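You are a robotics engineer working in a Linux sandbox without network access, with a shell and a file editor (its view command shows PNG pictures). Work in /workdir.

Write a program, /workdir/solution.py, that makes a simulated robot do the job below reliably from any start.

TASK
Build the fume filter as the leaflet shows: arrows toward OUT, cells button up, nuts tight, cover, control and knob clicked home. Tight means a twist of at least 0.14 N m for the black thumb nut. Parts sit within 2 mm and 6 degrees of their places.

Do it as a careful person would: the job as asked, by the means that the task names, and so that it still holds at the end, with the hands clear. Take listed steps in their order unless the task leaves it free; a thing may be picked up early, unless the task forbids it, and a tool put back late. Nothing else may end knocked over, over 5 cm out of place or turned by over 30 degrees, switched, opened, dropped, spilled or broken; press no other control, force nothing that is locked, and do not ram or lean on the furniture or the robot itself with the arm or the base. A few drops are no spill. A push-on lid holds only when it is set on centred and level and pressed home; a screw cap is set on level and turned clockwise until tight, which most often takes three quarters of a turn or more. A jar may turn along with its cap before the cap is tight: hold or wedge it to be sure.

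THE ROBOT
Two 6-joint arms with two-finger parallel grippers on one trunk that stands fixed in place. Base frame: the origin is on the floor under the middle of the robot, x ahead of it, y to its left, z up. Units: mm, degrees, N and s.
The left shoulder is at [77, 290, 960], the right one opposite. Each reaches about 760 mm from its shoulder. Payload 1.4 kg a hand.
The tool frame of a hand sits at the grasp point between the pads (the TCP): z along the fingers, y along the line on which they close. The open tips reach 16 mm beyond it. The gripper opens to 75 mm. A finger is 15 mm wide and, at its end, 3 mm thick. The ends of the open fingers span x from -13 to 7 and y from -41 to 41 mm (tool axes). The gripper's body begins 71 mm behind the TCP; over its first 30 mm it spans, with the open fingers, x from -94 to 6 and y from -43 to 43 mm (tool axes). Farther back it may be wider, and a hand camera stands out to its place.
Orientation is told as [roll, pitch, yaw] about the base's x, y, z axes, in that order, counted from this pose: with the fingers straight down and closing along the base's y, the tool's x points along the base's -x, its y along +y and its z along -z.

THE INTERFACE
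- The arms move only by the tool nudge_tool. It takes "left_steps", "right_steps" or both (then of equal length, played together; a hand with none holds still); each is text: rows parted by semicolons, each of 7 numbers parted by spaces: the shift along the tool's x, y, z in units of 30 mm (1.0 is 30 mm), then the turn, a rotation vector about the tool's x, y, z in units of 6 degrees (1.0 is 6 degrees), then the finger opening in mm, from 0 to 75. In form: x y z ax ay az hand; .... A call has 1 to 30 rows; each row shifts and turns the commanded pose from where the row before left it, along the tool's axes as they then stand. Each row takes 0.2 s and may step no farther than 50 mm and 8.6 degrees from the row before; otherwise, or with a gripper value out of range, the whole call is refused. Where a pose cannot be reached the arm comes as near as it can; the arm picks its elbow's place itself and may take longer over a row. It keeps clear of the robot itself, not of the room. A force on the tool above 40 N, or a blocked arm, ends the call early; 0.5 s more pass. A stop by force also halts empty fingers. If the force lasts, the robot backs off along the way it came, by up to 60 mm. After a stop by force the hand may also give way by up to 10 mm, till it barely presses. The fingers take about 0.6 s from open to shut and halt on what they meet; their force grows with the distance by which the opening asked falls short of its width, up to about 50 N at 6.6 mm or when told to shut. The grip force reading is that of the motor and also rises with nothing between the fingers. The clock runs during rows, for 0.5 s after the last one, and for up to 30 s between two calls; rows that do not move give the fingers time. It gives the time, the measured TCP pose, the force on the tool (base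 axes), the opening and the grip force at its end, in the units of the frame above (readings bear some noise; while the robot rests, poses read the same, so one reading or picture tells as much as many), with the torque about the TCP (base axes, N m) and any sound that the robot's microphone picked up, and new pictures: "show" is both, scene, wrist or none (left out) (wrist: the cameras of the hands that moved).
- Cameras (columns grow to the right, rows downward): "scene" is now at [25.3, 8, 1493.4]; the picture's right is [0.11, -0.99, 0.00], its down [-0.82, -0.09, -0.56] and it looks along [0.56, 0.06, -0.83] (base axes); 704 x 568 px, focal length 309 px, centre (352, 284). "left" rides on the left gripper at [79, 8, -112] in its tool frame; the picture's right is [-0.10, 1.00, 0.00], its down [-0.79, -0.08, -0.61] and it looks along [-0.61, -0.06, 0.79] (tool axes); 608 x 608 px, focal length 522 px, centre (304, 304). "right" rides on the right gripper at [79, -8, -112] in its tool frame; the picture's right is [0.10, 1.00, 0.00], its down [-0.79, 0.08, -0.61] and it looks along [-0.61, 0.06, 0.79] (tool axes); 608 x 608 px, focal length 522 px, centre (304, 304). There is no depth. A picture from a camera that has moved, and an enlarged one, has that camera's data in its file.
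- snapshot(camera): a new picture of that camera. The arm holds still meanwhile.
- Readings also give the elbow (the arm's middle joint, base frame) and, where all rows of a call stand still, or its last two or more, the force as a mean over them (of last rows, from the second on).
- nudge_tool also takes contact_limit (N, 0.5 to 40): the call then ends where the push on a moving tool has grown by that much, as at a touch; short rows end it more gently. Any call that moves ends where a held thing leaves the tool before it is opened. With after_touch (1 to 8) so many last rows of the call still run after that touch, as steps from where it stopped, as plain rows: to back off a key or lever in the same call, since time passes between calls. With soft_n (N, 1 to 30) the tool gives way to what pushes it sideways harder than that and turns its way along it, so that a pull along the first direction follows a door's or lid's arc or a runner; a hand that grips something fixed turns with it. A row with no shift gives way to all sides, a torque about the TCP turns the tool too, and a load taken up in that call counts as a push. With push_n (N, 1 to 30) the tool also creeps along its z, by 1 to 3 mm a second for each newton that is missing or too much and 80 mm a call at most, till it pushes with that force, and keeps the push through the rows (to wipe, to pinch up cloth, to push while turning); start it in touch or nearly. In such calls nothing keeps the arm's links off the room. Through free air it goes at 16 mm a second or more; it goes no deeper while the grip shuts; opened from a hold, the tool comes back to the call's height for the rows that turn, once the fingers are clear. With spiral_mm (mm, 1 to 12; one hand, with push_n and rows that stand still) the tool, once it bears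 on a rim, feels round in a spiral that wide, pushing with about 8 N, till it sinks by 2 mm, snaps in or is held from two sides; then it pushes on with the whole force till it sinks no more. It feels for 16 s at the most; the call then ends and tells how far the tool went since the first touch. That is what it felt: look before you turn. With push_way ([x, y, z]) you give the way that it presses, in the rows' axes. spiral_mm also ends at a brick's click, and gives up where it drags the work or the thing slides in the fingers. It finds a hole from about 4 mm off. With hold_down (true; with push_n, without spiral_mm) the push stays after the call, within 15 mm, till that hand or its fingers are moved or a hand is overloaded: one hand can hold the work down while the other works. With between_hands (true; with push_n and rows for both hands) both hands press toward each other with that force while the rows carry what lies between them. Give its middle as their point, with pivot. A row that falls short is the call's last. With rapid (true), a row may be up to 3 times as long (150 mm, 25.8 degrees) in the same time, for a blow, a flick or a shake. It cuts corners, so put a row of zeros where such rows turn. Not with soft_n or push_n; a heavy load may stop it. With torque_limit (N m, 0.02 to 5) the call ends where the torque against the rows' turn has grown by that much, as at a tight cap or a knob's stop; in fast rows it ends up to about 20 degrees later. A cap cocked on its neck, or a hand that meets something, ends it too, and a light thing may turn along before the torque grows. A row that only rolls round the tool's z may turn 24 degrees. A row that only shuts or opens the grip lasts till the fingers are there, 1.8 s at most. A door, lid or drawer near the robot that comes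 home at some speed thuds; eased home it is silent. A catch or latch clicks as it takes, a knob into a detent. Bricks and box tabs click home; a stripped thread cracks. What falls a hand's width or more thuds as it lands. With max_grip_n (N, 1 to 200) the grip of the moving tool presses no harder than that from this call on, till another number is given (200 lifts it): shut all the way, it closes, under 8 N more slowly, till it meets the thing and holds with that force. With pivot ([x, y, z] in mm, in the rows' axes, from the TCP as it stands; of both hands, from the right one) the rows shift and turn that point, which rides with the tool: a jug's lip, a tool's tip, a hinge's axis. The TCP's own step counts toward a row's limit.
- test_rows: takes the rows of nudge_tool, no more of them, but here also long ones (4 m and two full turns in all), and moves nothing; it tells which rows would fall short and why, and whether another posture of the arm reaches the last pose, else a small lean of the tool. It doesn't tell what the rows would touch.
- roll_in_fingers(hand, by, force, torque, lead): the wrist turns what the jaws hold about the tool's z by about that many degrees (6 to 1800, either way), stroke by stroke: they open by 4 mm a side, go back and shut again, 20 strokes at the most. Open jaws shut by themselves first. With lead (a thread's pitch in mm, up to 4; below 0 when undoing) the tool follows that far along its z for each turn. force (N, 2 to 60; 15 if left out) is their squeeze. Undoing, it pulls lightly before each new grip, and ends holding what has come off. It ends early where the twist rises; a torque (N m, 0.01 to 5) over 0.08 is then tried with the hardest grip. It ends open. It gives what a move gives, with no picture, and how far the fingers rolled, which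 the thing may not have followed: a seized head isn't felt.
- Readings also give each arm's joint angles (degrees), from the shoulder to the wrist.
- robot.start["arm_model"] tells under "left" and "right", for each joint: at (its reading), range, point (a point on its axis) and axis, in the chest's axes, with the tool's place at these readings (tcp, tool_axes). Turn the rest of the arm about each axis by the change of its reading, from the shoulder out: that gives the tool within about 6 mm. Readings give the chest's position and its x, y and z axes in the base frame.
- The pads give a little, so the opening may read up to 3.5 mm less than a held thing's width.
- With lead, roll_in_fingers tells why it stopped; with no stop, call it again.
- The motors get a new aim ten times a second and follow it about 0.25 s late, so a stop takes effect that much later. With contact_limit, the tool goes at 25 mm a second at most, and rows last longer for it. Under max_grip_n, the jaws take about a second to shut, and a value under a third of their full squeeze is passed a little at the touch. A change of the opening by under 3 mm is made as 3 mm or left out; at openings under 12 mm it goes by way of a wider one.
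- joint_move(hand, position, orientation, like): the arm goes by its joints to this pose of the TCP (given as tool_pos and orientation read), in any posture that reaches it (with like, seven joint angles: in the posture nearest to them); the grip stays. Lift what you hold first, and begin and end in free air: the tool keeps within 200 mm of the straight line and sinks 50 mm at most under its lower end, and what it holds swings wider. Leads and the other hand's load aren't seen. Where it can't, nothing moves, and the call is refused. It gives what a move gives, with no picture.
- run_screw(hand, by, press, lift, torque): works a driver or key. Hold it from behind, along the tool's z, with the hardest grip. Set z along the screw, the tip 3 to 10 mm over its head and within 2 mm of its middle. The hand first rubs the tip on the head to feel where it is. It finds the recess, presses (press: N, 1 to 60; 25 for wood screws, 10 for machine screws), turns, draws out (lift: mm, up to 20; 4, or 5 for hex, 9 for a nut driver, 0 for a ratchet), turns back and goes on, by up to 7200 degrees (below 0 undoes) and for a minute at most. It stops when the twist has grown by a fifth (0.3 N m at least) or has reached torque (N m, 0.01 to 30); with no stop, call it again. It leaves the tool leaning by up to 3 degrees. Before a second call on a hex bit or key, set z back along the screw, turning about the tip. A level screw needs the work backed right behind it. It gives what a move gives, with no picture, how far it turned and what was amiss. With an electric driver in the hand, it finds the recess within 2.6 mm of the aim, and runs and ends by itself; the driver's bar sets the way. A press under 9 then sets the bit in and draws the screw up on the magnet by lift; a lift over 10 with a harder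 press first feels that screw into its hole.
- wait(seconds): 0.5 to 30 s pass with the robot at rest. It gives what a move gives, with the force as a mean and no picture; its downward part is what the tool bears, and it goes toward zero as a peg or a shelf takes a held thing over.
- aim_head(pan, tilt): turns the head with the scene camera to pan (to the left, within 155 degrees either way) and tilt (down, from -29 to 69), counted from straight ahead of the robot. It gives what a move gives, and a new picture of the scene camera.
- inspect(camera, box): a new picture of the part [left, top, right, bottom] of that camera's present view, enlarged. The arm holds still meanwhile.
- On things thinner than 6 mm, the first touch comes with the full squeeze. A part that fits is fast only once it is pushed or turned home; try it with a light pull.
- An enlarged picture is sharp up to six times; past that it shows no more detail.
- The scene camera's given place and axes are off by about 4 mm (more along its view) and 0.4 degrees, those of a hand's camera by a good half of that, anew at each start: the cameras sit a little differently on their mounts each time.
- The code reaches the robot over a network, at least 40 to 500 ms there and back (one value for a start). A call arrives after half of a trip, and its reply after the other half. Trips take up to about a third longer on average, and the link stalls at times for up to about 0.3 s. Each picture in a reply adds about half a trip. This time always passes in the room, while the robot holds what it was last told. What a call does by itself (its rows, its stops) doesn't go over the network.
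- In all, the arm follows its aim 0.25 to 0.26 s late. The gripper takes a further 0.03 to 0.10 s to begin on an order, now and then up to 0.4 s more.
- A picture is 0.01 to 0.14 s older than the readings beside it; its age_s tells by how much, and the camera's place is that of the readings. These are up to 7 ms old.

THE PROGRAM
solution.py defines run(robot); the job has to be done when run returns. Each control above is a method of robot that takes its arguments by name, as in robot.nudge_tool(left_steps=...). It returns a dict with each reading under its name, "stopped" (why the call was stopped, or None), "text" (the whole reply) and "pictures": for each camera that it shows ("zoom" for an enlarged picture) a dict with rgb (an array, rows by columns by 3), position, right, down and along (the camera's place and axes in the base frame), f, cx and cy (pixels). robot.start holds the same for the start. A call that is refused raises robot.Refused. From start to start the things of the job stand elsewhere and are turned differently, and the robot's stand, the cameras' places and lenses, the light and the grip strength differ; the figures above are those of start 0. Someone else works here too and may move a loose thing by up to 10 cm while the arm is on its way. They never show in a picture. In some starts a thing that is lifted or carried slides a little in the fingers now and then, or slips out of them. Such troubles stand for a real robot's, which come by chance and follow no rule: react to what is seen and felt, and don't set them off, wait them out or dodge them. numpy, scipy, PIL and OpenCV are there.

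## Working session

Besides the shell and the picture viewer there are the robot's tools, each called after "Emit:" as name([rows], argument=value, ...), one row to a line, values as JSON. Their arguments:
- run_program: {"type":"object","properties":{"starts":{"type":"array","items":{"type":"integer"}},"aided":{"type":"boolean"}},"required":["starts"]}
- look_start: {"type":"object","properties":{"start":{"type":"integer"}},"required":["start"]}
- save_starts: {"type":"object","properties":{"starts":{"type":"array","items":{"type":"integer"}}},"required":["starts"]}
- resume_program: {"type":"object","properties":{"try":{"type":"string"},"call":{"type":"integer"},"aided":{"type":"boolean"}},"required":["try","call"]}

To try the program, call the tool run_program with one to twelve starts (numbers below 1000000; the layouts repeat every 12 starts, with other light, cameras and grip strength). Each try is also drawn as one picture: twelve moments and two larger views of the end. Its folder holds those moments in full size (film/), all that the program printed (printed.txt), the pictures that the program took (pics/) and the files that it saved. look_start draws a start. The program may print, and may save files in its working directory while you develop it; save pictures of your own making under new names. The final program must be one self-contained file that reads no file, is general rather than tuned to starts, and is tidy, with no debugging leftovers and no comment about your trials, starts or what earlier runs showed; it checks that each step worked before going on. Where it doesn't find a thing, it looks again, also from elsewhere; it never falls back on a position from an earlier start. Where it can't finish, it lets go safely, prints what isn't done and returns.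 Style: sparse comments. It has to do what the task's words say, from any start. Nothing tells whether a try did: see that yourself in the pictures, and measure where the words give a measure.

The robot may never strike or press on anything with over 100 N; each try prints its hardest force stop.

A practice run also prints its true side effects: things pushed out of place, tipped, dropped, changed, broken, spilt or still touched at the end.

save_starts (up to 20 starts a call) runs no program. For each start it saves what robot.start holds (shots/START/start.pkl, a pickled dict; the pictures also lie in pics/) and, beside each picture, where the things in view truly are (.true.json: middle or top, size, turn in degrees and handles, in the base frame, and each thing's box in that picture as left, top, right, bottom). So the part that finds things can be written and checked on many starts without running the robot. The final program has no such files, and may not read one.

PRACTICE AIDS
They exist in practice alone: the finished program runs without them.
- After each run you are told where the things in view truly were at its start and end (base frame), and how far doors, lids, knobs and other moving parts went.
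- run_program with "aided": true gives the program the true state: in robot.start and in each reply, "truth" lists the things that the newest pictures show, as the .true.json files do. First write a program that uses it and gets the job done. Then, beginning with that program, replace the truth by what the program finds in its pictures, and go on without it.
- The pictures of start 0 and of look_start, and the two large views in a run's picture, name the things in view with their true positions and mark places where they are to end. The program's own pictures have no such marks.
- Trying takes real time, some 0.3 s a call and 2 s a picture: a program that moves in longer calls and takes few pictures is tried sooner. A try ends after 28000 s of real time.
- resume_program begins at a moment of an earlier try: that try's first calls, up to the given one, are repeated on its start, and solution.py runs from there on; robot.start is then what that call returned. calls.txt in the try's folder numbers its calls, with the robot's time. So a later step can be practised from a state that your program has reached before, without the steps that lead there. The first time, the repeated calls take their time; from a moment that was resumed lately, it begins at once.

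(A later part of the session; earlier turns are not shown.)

View /tmp/m.jpg

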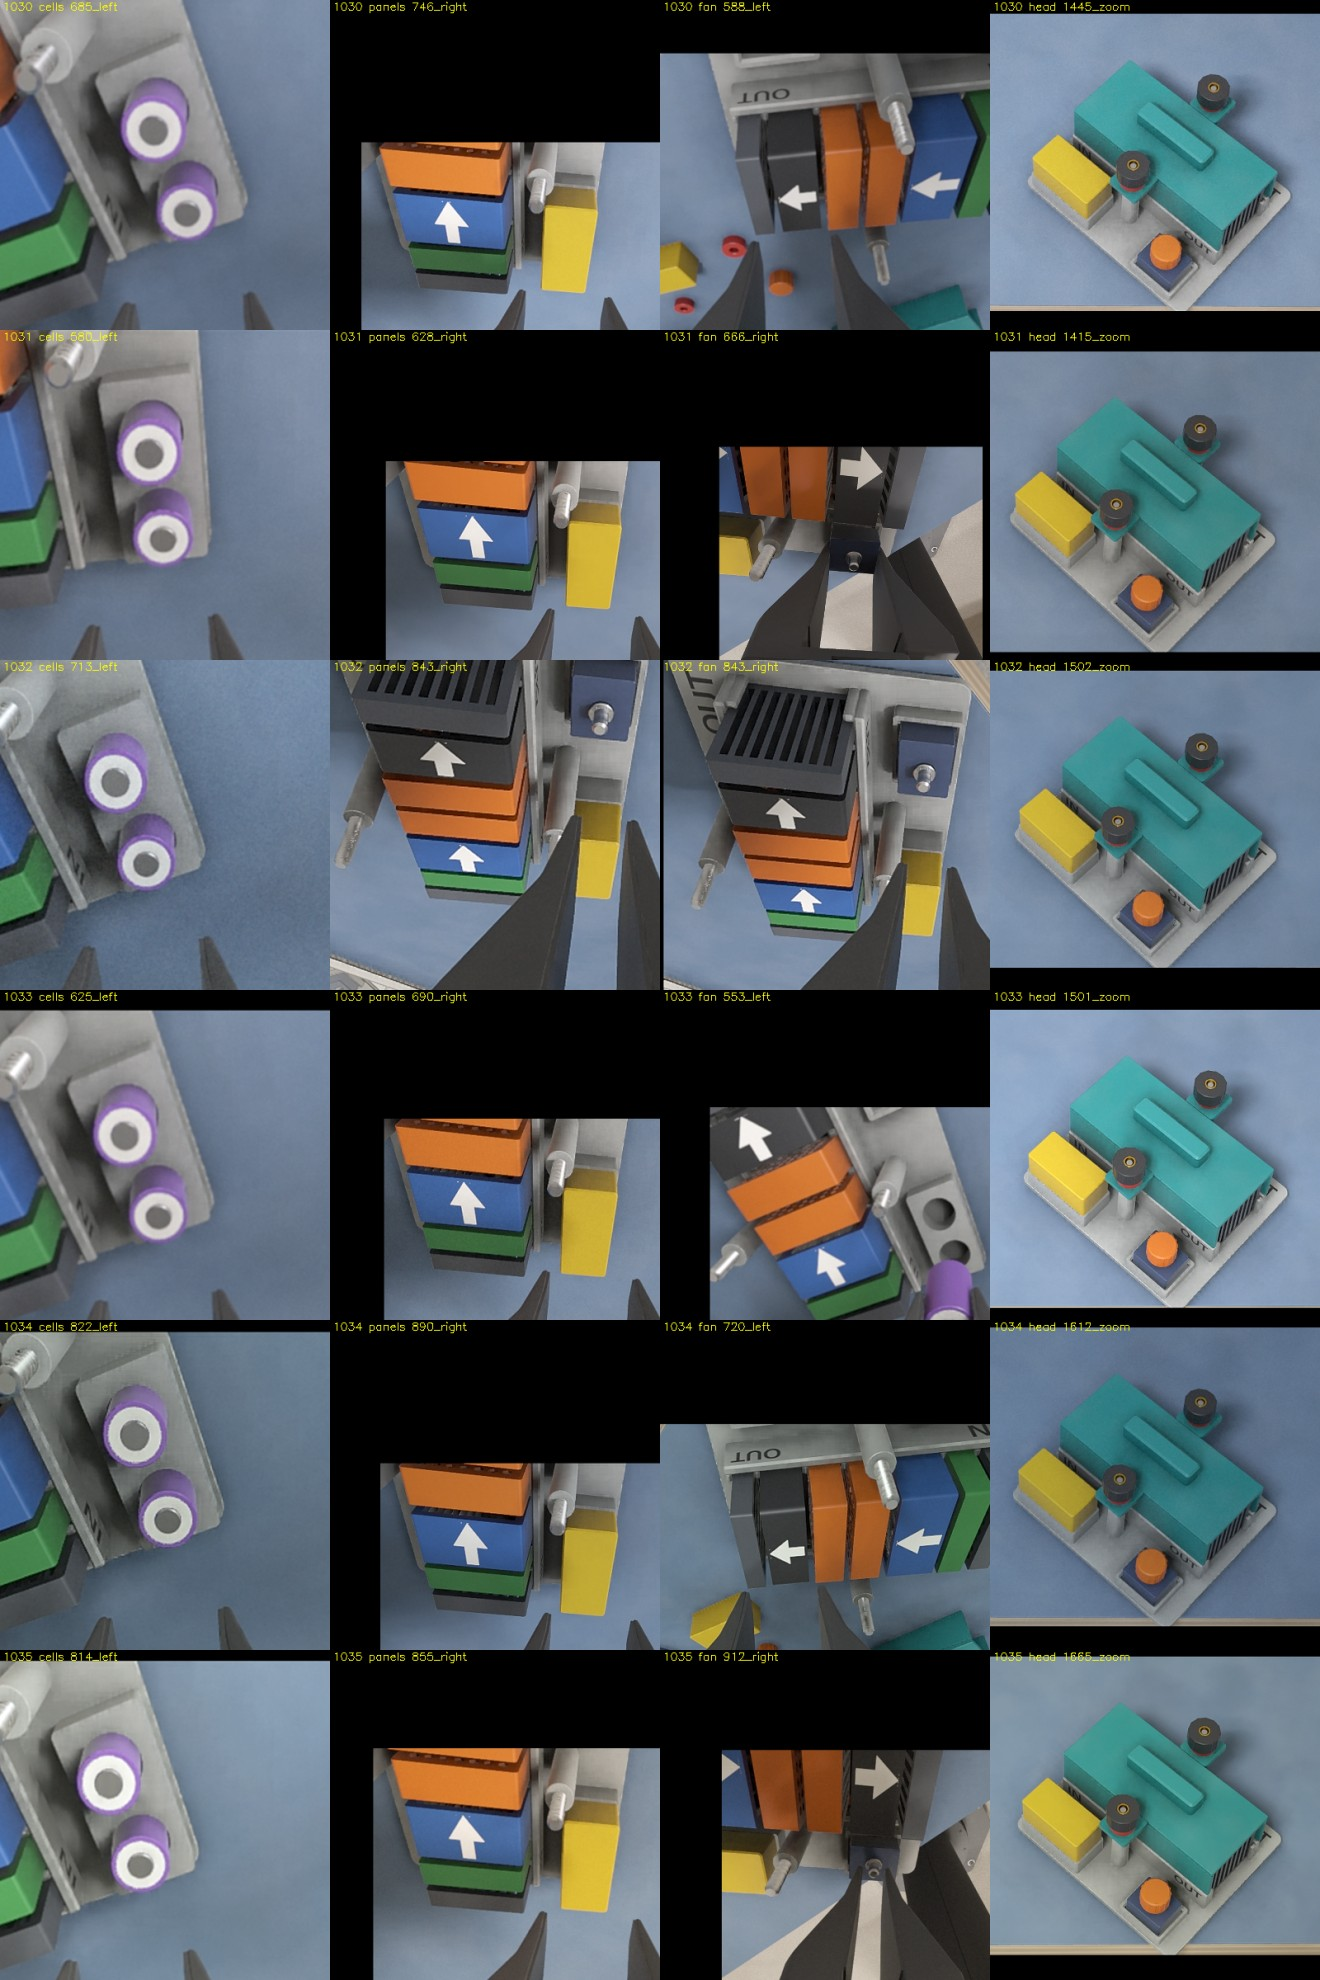

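```bash
cd /workdir; for d in runs/059_* runs/060_*; do echo -n "$d: "; awk '{c[$4]++} END {for (k in c) printf "%s=%d ", k, c[k]; print ""}' $d/calls.txt; echo -n "    head at: "; awk '$4=="aim_head"{printf "%s(%ds) ", $1, $2}' $d/calls.txt; echo; echo -n "    inspect groups: "; awk '$4=="inspect"{ if ($1-l>6) printf "%s ", $1; l=$1}' $d/calls.txt; echo; done; python /tmp/lint.py; grep -n "open(\|pickle\|truth\|#D\|np.load\|imread" solution.py | head; grep -c "#" solution.py
```

```text
runs/059_start1024: wait=148 inspect=61 joint_move=221 snapshot=192 aim_head=1 nudge_tool=937 
    head at: 13(14s) 
    inspect groups: 15 95 192 208 218 252 271 282 296 329 380 429 459 553 571 641 685 707 717 756 809 855 897 904 936 980 1022 1044 1297 1537 1556 
runs/059_start1025: wait=120 inspect=45 joint_move=197 snapshot=174 aim_head=1 nudge_tool=887 
    head at: 13(15s) 
    inspect groups: 15 169 256 297 338 352 383 418 491 537 547 591 635 645 680 694 794 812 829 862 893 931 1163 1404 1421 
runs/059_start1026: wait=114 inspect=46 joint_move=200 snapshot=181 aim_head=1 nudge_tool=897 
    head at: 13(16s) 
    inspect groups: 15 172 179 245 292 332 362 430 468 475 502 524 567 611 655 751 764 795 880 918 1169 1413 1436 
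runs/059_start1027: wait=136 inspect=54 joint_move=199 snapshot=178 aim_head=1 nudge_tool=888 
    head at: 13(20s) 
    inspect groups: 15 67 229 243 250 278 294 326 333 378 413 423 457 496 506 513 546 556 596 614 627 668 698 768 782 790 802 827 860 895 1182 1429 1453 
runs/059_start1028: wait=110 inspect=51 joint_move=196 snapshot=184 aim_head=1 nudge_tool=867 
    head at: 13(14s) 
    inspect groups: 15 110 120 157 164 189 199 212 247 283 314 350 373 393 403 452 590 638 684 694 751 758 781 822 845 865 911 1147 1387 1405 
runs/059_start1029: wait=166 inspect=48 joint_move=218 snapshot=168 aim_head=1 nudge_tool=938 
    head at: 13(14s) 
    inspect groups: 15 216 259 277 284 329 369 429 451 474 484 534 561 588 599 645 656 689 729 765 779 821 867 874 901 930 972 990 1259 1512 1536 
runs/060_start1030: wait=122 inspect=51 joint_move=186 snapshot=172 aim_head=1 nudge_tool=844 
    head at: 13(14s) 
    inspect groups: 15 194 204 268 282 300 337 347 397 407 439 476 486 517 528 567 605 619 653 673 713 765 772 797 817 846 887 1121 1356 1372 
runs/060_start1031: wait=116 inspect=48 joint_move=182 snapshot=166 aim_head=1 nudge_tool=832 
    head at: 13(15s) 
    inspect groups: 15 127 202 248 258 308 343 379 424 461 471 478 510 563 602 612 650 680 690 697 726 791 835 1086 1319 1342 
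runs/060_start1032: wait=114 inspect=52 joint_move=203 snapshot=178 aim_head=1 nudge_tool=882 
    head at: 13(15s) 
    inspect groups: 15 148 179 188 269 283 297 304 331 345 352 384 421 460 494 558 592 634 644 691 701 742 751 826 833 866 895 928 1172 1182 1403 1427 
runs/060_start1033: wait=133 inspect=51 joint_move=194 snapshot=176 aim_head=1 nudge_tool=875 
    head at: 13(14s) 
    inspect groups: 15 142 249 287 328 373 430 446 480 511 529 559 566 612 622 654 668 677 685 740 754 761 790 800 833 847 877 1155 1404 1427 
runs/060_start1034: wait=144 inspect=60 joint_move=231 snapshot=187 aim_head=1 nudge_tool=915 
    head at: 13(18s) 
    inspect groups: 15 185 209 231 251 286 320 354 370 404 444 475 489 503 572 600 607 636 647 695 735 749 791 801 811 850 890 897 920 959 1004 1271 1281 1511 1535 
runs/060_start1035: wait=138 inspect=55 joint_move=226 snapshot=203 aim_head=1 nudge_tool=971 
    head at: 13(16s) 
    inspect groups: 15 212 222 310 350 386 396 431 484 553 591 626 653 663 739 752 780 821 831 842 948 958 966 999 1032 1042 1080 1321 1565 1575 1591 
lines 2101 long [] False False False False False
unused defs ['run']
unused names ['_']
undefined []
attrs never read set()
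[] 0
31
```

```bash
cd /workdir; n=$(grep -n "^class Job" solution.py | cut -d: -f1); echo $n; sed -n "1,25p" solution.py; echo ...; tail -n 330 solution.py
```

```text
"""Builds the fume filter: finds the parts by colour and outline, brings the base within
reach, and sets each part in by the hand cameras, checking every step."""
import itertools
from types import SimpleNamespace

import cv2
import numpy as np
from scipy.linalg import block_diag
from scipy.ndimage import map_coordinates, uniform_filter
from scipy.spatial import ConvexHull
from scipy.spatial.transform import Rotation

DEG = np.pi / 180
UP = np.array([0.0, 0.0, 1.0])
norm = np.linalg.norm


class Changed(Exception):
    """Things are not where they were thought to be."""


class Failed(Exception):
    """The job cannot be finished."""


...
    def relocate(self, part, plan):
        self.take(part, plan)
        self.hover(plan.arm, plan.T @ inv(part.T))
        self.look(plan.arm, part)
        self.put_down(plan.arm, plan.T, plan.release)
        self.look(plan.arm, part)

    def unblock(self, part, avoid=(), depth=0):
        """Moves one of the parts that keep the hands from this one."""
        found, room = self.obstacles(part)
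        if not found or depth > 2:
            raise Failed(f'the {part.kind.name} cannot be reached')
        self.move_aside(found, list(avoid) + room, depth + 1)

    def move_aside(self, parts, avoid, depth=0):
        plans = [(plan, p) for p in parts if (plan := self.detour(p, self.places(p, avoid)))]
        if not plans:
            return self.unblock(parts[0], avoid, depth)
        plan, part = min(plans, key=lambda o: o[0].cost)
        self.relocate(part, plan)

    def make_way(self, part):
        """For a part with no way to its seat: frees it, clears the base's surroundings, or brings it near."""
        if not (plan := self.detour(part, self.places(part))):
            return self.unblock(part)
        crowd = [p for p in self.loose() if p is not part and gap(p, self.base, 35) < 35]
        if crowd and upness(part.kind, part.world) > 0.7:
            return self.move_aside(crowd, [Node(self.base.T, shape=APRON)])
        self.relocate(part, plan)

    # the base

    def site(self):
        """A place for the base at the table's edge, where both hands reach it and an upright one reaches the posts."""
        for x in range(330, 430, 5):
            T = shift(x, -62, self.level) @ turn(2, -135)
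            if self.room_at(apply(T, rect(150, 126, 0, r=6))).min() >= 5:
                break
        return T

    def track(self, site, n):
        x = offset(self.base.world, site)
        return [moved(self.base.world, x * np.repeat([t, t * t], 3)) for t in np.linspace(0, 1, n)]

    def bring_base(self):
        """Drags the base to its site, as long as its posts are free to be gripped."""
        site, posts = self.site(), [(0, CHANNEL + y, 0) for y in (POST, -POST)]
        for _ in range(0 if any(p.kind is HOOD and p.parent for p in self.parts) else 2):
            if norm(apply(self.base.T, posts) - apply(site, posts), axis=1).max() > 18:
                self.drag(site)

    def drag(self, site):
        way = [Node(T, shape=PLINTH) for T in self.track(site, 11)]
        while blockers := [p for p in self.loose() if min(gap(p, n) for n in way[2:]) < 10 or gap(p, way[-1]) < 20]:
            self.move_aside(blockers, way)
        best = None
        for _, arm, grasp in self.takes(self.base, self.base.T):
            costs = [strain(arm, n.T @ grasp.T) for n in way[::2]]
            if None not in costs and (take := self.take_cost(arm, self.base, self.base.T, grasp)):
                cost = grasp.cost + take[0] + max(costs)
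                if best is None or cost < best.cost:
                    best = SimpleNamespace(cost=cost, arm=arm, grasp=grasp, opening=take[1])
        if best is None:
            return
        arm = best.arm
        self.take(self.base, best)
        try:
            arm.glide([arm.joints(T @ inv(self.base.T)) for T in self.track(site, 16)])
            short = np.clip(site[:2, 3] - self.base.world[:2, 3], -10, 10)  # by the give of the joints
            arm.glide([arm.joints(shift(*short * k, 0) @ site @ inv(self.base.T)) for k in (0.3, 0.6, 1)])
        finally:
            self.let_go(arm, best.opening)
            self.base.T = resting(BASE, turn(2, bearing(self.base.T[:3, 0])), *self.base.T[:2, 3], self.level)
        self.hover(arm, arm.hand.T)
        self.look(arm, self.base)

    # seating

    def fetch(self):
        """Takes the next part with a grip that can seat it, setting it down once on the way if need be."""
        for _ in range(8):
            if self.stale or self.missed:
                self.survey()
            step = self.steps[0]
            if self.buried(step):
                raise Failed(f'the {step.kind.name} has come out from under the later parts')
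            if self.lost_at_base(step.kind):
                self.study(step)
            if not any(p.kind is step.kind and p.seat is None for p in self.parts) and not self.look_around(step.kind):
                raise Changed(f'no {step.kind.name} is to be seen')
            parts = [p for p in self.parts if p.kind is step.kind and p.parent and p.seat is None]
            parts = parts or self.loose(step.kind)
            upright = [p for p in parts if upness(p.kind, p.world) > 0.7]
            plans = [(plan.cost, plan, p) for p in upright if (plan := self.direct(p, p.world, step))]
            if not plans or min(o[0] for o in plans) > 7:
                plans += [(plan.cost + 1, plan, p) for p in upright if (plan := self.staging(p, step))]
            plans = plans or [(plan.cost, plan, p) for p in parts if p not in upright and (plan := self.righting(p))]
            if not plans:
                self.make_way(parts[0])
                continue
            _, plan, part = min(plans, key=lambda o: o[0])
            if hasattr(plan, 'seat'):
                self.take(part, plan)
                return step, part, plan
            self.relocate(part, plan)
        raise Failed(f'the {step.kind.name} cannot be brought to its place')

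    def insert(self, arm, part, step, plan):
        """One try at bringing the held part down into its seat. Tells whether it is there."""
        def goal(lift=0):
            return raised(self.base.world @ plan.seat, lift) @ inv(part.T)

        def foot():
            return apply(part.T, (0, 0, part.shape.low[2] * plan.seat[2, 2]))

        def height():
            return arm.hand.T[2, 3] - goal(plan.lift)[2, 3]

        def aside():
            return norm(offset(self.base.world @ plan.seat, part.world)[:2])

        self.hover(arm, goal())
        self.look(arm, part)
        if norm(offset(plan.grasp.T, inv(part.T))[3:]) > 15:
            raise Changed(f'the {part.kind.name} has swung in the fingers')
        slack = (1.4, 0.7) if part.kind in PANELS else (0.9, 0.9)
        self.land(arm, part, lambda: goal(step.entry + 4), foot, slack, close=True)
        if part.kind is NUT and any(step.covers(p.step) and not p.vouched for p in self.missed):
            raise Changed('the ring is not seen on its post')
        stalled = np.inf
        while not arm.sink_to(goal(plan.lift)[2, 3], 1) and step.grip + 1.5 < height() < stalled - 2 and aside() < 6:
            if part.kind is RING:  # it swings in the fingers if it is pushed about
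                raise Changed('the ring has caught on its stud')
            stalled = height()
            arm.seek(3)
        if aside() > 7:  # it has caught on an edge and swung in the fingers
            return False
        if plan.lift and height() < 3.5:
            if height() < -2:
                arm.rise(-height())
        elif height() + plan.lift > max(step.caught, step.grip + 3.5):
            return False
        else:
            arm.press(lambda: part.world[:3, 3], 20 if step.clicks else 5, step.clicks)
        if part.kind is NUT or step.clicks and arm.clicked:
            return True
        view = self.look(arm, part, part.world[:3, 3])
        if aside() > 4:
            raise Changed(f'the {part.kind.name} has slid down beside its guide')
        return self.height(view, part, plan.seat, self.parts + arm.body()) < step.caught

    def press_home(self, arm, part, step, R):
        """Presses on the part's top with the fingertips, beside a shaft or stud if it has one.
        Only what clicks is pressed hard, as a soft arm that slips off comes down with a blow."""
        def top():
            middle, half = part.kind.handle
            return apply(part.world, middle) + half[2] * UP

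        def goal(lift):
            return raised(frame(R, top()) @ shift(0, 0, -TIP), lift)

        arm.grip({CONTROL: 13, RING: 9}.get(part.kind, 0), 15)
        self.land(arm, part, lambda: goal(14), lambda: (0, 0, TIP), (2, 1.6))
        arm.sink_to(goal(-step.caught - 4)[2, 3], 1)
        arm.press(lambda: apply(arm.hand.T, (0, 0, TIP)), 32 if step.clicks else 8, step.clicks)

    def set_in(self):
        """Brings the next part into its guide and lets go of it."""
        for part in [p for p in self.parts if p.parent and p.seat is None]:
            self.forget(part)
        self.bring_base()
        step, part, plan = self.fetch()
        arm = plan.arm
        arm.sounds = ''
        for _ in range(3):
            try:
                if self.insert(arm, part, step, plan):
                    break
            except self.mishaps:
                miss = offset(self.base.world @ plan.seat, part.world)
                if norm(miss[:2]) < 10 and (arm.slipped or arm.clicked) or norm(miss[:2]) < 4 and miss[2] < step.caught:
                    break
                raise
        else:
            raise Changed(f'the {part.kind.name} does not go in')
        self.let_go(arm, plan.grasp.width + 6, self.base)
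        part.T = plan.seat
        return step, part, plan

    def secure(self, step, part, plan):
        """Looks at the part in its guide and presses it home if need be. Tells whether it is home."""
        arm, seat = plan.arm, plan.seat
        self.turn_to(arm, arm.opening)
        for spare in range(2 if step.clicks else 1, -1, -1):
            hand = self.base.world @ seat @ plan.grasp.T
            self.hover(arm, hand)
            view, others = self.look(arm, self.base), self.parts + arm.body()
            height = self.height(view, part, seat, others)
            silent = step.clicks and not arm.clicked
            if height < step.slack and not silent or height > step.caught + 2 or not spare:
                break
            self.press_home(arm, part, step, hand[:3, :3])
        if (silent or not step.clicks) and (height > step.slack or view.orient(part, others)):
            self.stale = True
            return False
        if silent:
            self.doubts.append(f'the {part.kind.name} is down, but no click was heard')
        part.step, part.seat, part.T = step, seat, seat
        return True

    def install(self):
        for _ in range(4):
            step, part, plan = self.attempt(self.set_in)
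            if self.attempt(self.secure, step, part, plan):
                return part
        raise Failed(f'the {step.kind.name} does not stay in its place')

    def tighten(self, nut):
        """Runs the nut down in half turns, till it takes well over the twist asked for."""
        def centre():
            return apply(self.base.world, (*nut.seat[:2, 3], 70 + TIP))

        def effort(arm):
            costs = [strain(arm, arm.upright(centre(), roll), lift) for roll, lift in ((95, 30), (0, 0), (-95, 0))]
            return np.inf if None in costs else sum(costs)

        if nut not in self.parts:
            return
        arm = min(self.arms, key=effort)
        if effort(arm) == np.inf:
            raise Failed('the nut is out of reach')
        self.turn_to(arm, 38)
        self.hover(arm, arm.upright(centre(), 95))
        self.look(arm, self.base)
        self.land(arm, self.base, lambda: raised(arm.upright(centre(), 95), 24), lambda: (0, 0, TIP), (2, 2))
        if not arm.sink_to(centre()[2], 2):
            raise Changed('the fingers do not get down beside the nut')
        for _ in range(22):
            arm.grip(0, 50)
            if abs(arm.gap - 21) > 2.5:
                raise Changed('the nut was not gripped')
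            twist, angle_rolled = arm.wring(np.r_[centre()[:2], arm.hand.T[2, 3] - 3], -95, 0.24, bool(nut.twists))
            nut.seat = raised(nut.seat, max(NUT_HOME - nut.seat[2, 3], -angle_rolled / 360))
            nut.twists = nut.twists + [twist] if twist > 0.07 else []
            arm.grip(38)
            if twist > 0.2 or len(nut.twists) > 3:
                break
            arm.unwind(centre(), 95)
            self.look(arm, self.base)
        if max(nut.twists, default=0) < 0.16:
            self.doubts.append('a thumb nut did not take the twist asked for')
        self.hover(arm, arm.hand.T)
        home = frame(nut.seat[:3, :3], (*nut.seat[:2, 3], NUT_HOME))
        if self.height(self.look(arm, self.base), nut, home, self.parts + arm.body()) > 2.5:
            self.doubts.append('a thumb nut is not seen down on its ring')
        nut.T, nut.seat, nut.tight = home, home, True

    # the whole job

    def withdraw(self):
        """Empties the hands and takes them up."""
        for arm in self.arms:
            if arm.slipped:
                self.forget(arm.load)
                arm.load, arm.slipped = None, False
            if not arm.load and not arm.parked and arm.opening < arm.gap - 3:
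                arm.relax()
                arm.grip(arm.gap + 8)
            if not arm.parked and arm.lowest(arm.hand.T) < self.floor - 4:
                arm.rise(self.floor - arm.lowest(arm.hand.T))
            if arm.load:
                self.unload(arm)

    def attempt(self, action, *arguments):
        """Does the action, and starts it afresh after a look round whenever things are not as thought."""
        for k in range(10):
            try:
                if k:
                    self.withdraw()
                    self.survey()
                return action(*arguments)
            except self.mishaps as change:
                reason = change
        raise Failed(reason)

    def begin(self):
        for arm in self.arms:
            arm.wake()
        self.survey()

    def review(self):
        """A last look from the head: for parts left on the table, and at what shows of the filter."""
        self.missed = [p for p in self.parts if p.step]
        self.survey()
        shown = [p for p in self.parts if p.step and p.kind in (HOOD, COVER, KNOB, NUT)]
        self.doubts += [f'the {p.kind.name} is not seen in its place at the end' for p in self.unseen(shown)]

    def build(self):
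        self.attempt(self.begin)
        while self.steps:
            part = self.install()
            if part.kind is NUT:
                self.attempt(self.tighten, part)
            if not self.steps:
                self.attempt(self.review)

    def give_up(self):
        """Sets down what is held and clears the hands, as far as that can still be done."""
        for _ in range(3):
            try:
                self.withdraw()
                for arm in self.arms:
                    arm.park(self.floor)
                return
            except self.mishaps:
                continue


def run(robot):
    job = Handler(robot)
    try:
        job.build()
    except Exception as reason:
        print('Stopped:', reason)
        print('Not done:', ', '.join(step.kind.name for step in job.steps) or 'the last check')
        job.give_up()
    else:
        print('The filter is built.')
    for doubt in job.doubts:
        print('Unsure:', doubt)
```

View /workdir/runs/060_start1034/film.png

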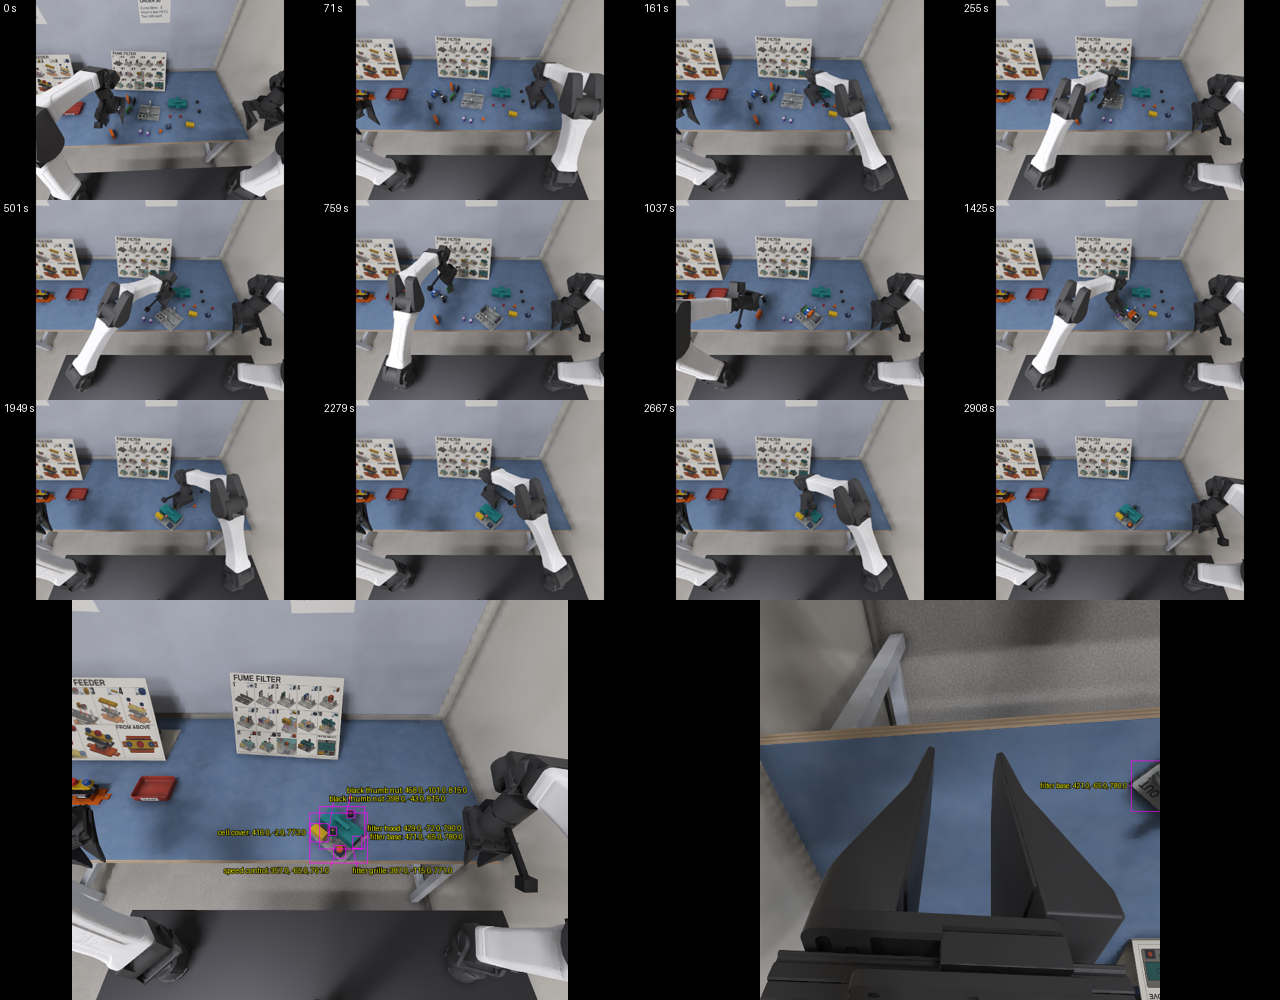

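View /workdir/runs/060_start1035/film.png

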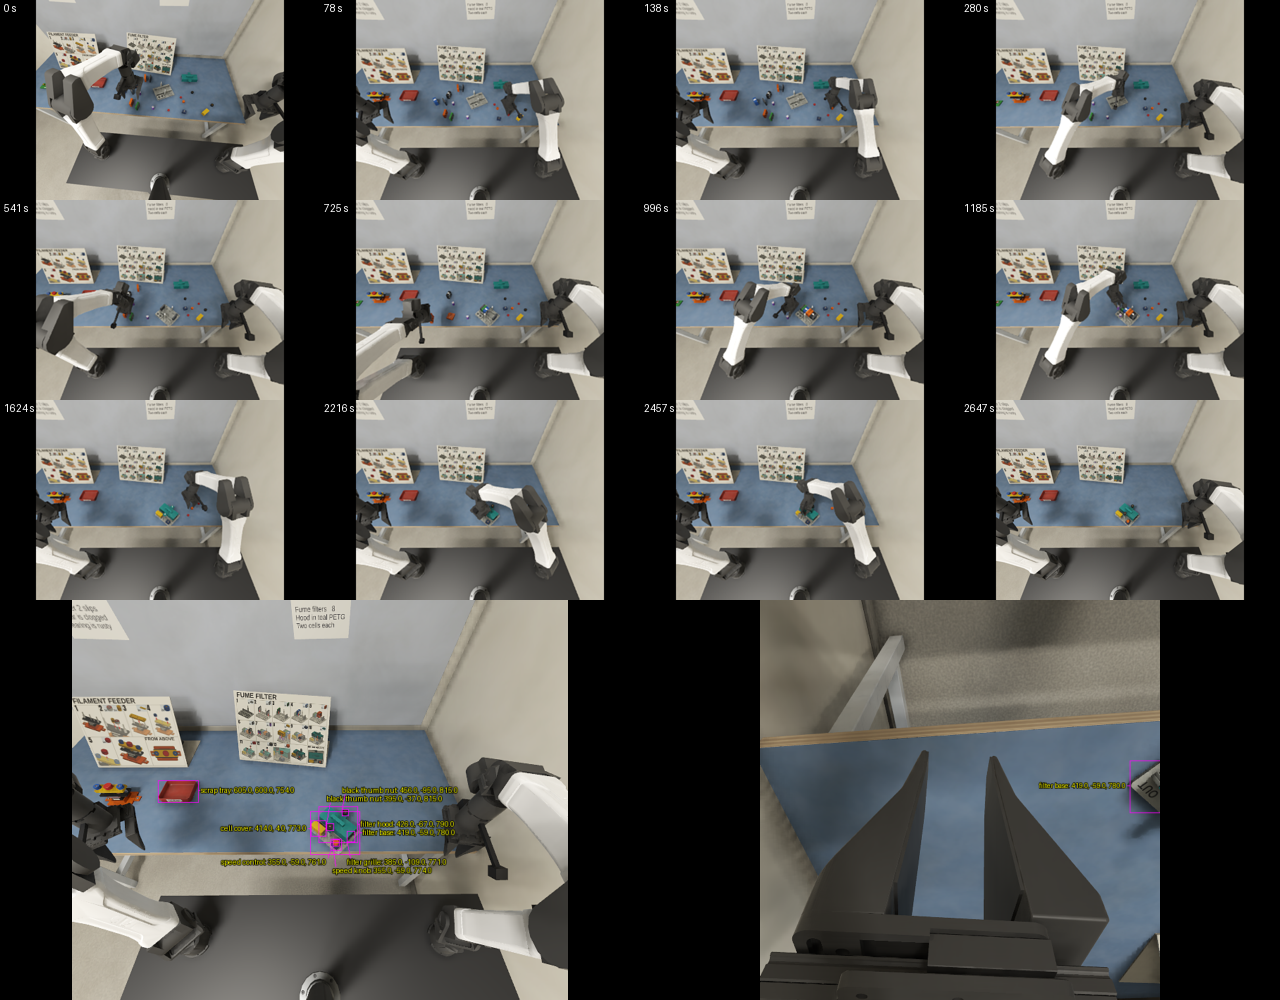

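```bash
cd /workdir; grep -n "def survey" -A48 solution.py
```

```text
1153:    def survey(self):
1154-        for arm in self.arms:
1155-            arm.park(self.floor)
1156-        if self.base is None:
1157-            self.robot.aim_head(pan=0, tilt=54)
1158-        view = self.overview()
1159-        hands = [n for arm in self.arms for n in arm.body() + [arm.camera]]
1160-        finder = Finder(view, self.level, hands)
1161-        if self.base is None:
1162-            self.base = finder.find(BASE, [], False)
1163-            if self.base is None:
1164-                raise Changed('the base is not to be seen')
1165-            fit([view], [self.base], {self.base: (15, 15, 15, 0.05, 0.05, 2)}, hands, (1.5, 1, 1, 0.7, 0.7, 0.5))
1166-            finder.level = self.level = self.base.T[2, 3]
1167-            self.parts = [self.base]
1168-        else:
1169-            self.follow_base(finder)
1170-        self.recheck(finder)
1171-        self.search(finder)
1172-        for part in self.loose():
1173-            view.orient(part, self.parts + hands)
1174-        if self.room is None:
1175-            self.map_table(finder)
1176-        if self.missed:
1177-            self.audit(finder)
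1178-        self.stale = False
1179-
1180-    def follow_base(self, finder):
1181-        """Finds the base again, with all that is built on it."""
1182-        view, base, start = finder.view, self.base, self.base.T
1183-        built = [p for p in self.parts if base in p.chain()]
1184-        others, results = built + finder.arms, []
1185-        for yaw, reach in [(0, 4), *itertools.product(range(-32, 33, 4), (48, 150)), (None, 4)]:
1186-            if yaw is None and not (found := finder.find(BASE, [], False)):
1187-                break
1188-            base.T = found.T if yaw is None else start @ turn(2, yaw)
1189-            u, n = (np.vstack([view.normals(p, view.contour(p, others))[k] for p in built])[::2] for k in (1, 2))
1190-            miss = view.best_shift(u, n, reach)[0]
1191-            miss += view.best_shift(u + miss, n, reach // 8 + 1)[0]
1192-            base.T = frame(base.T[:3, :3], view.on_level(view.project(base.T[:3, 3])[0] + miss, self.level))
1193-            fit([view], built, {base: (5, 5, 0.05, 0.05, 0.05, 4)}, others, (3, 2, 1.5, 1, 0.7, 0.7))
1194-            shares, counts = np.array([view.support(p, others, 1.0) for p in built]).T
1195-            results.append((shares @ counts / (counts.sum() + 1), base.T))
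1196-            if results[0][0] > 0.6:
1197-                break
1198-        base.T = max(results, key=lambda r: r[0])[1]
1199-
1200-    def recheck(self, finder):
1201-        """Forgets the loose parts that are gone from their places."""
```

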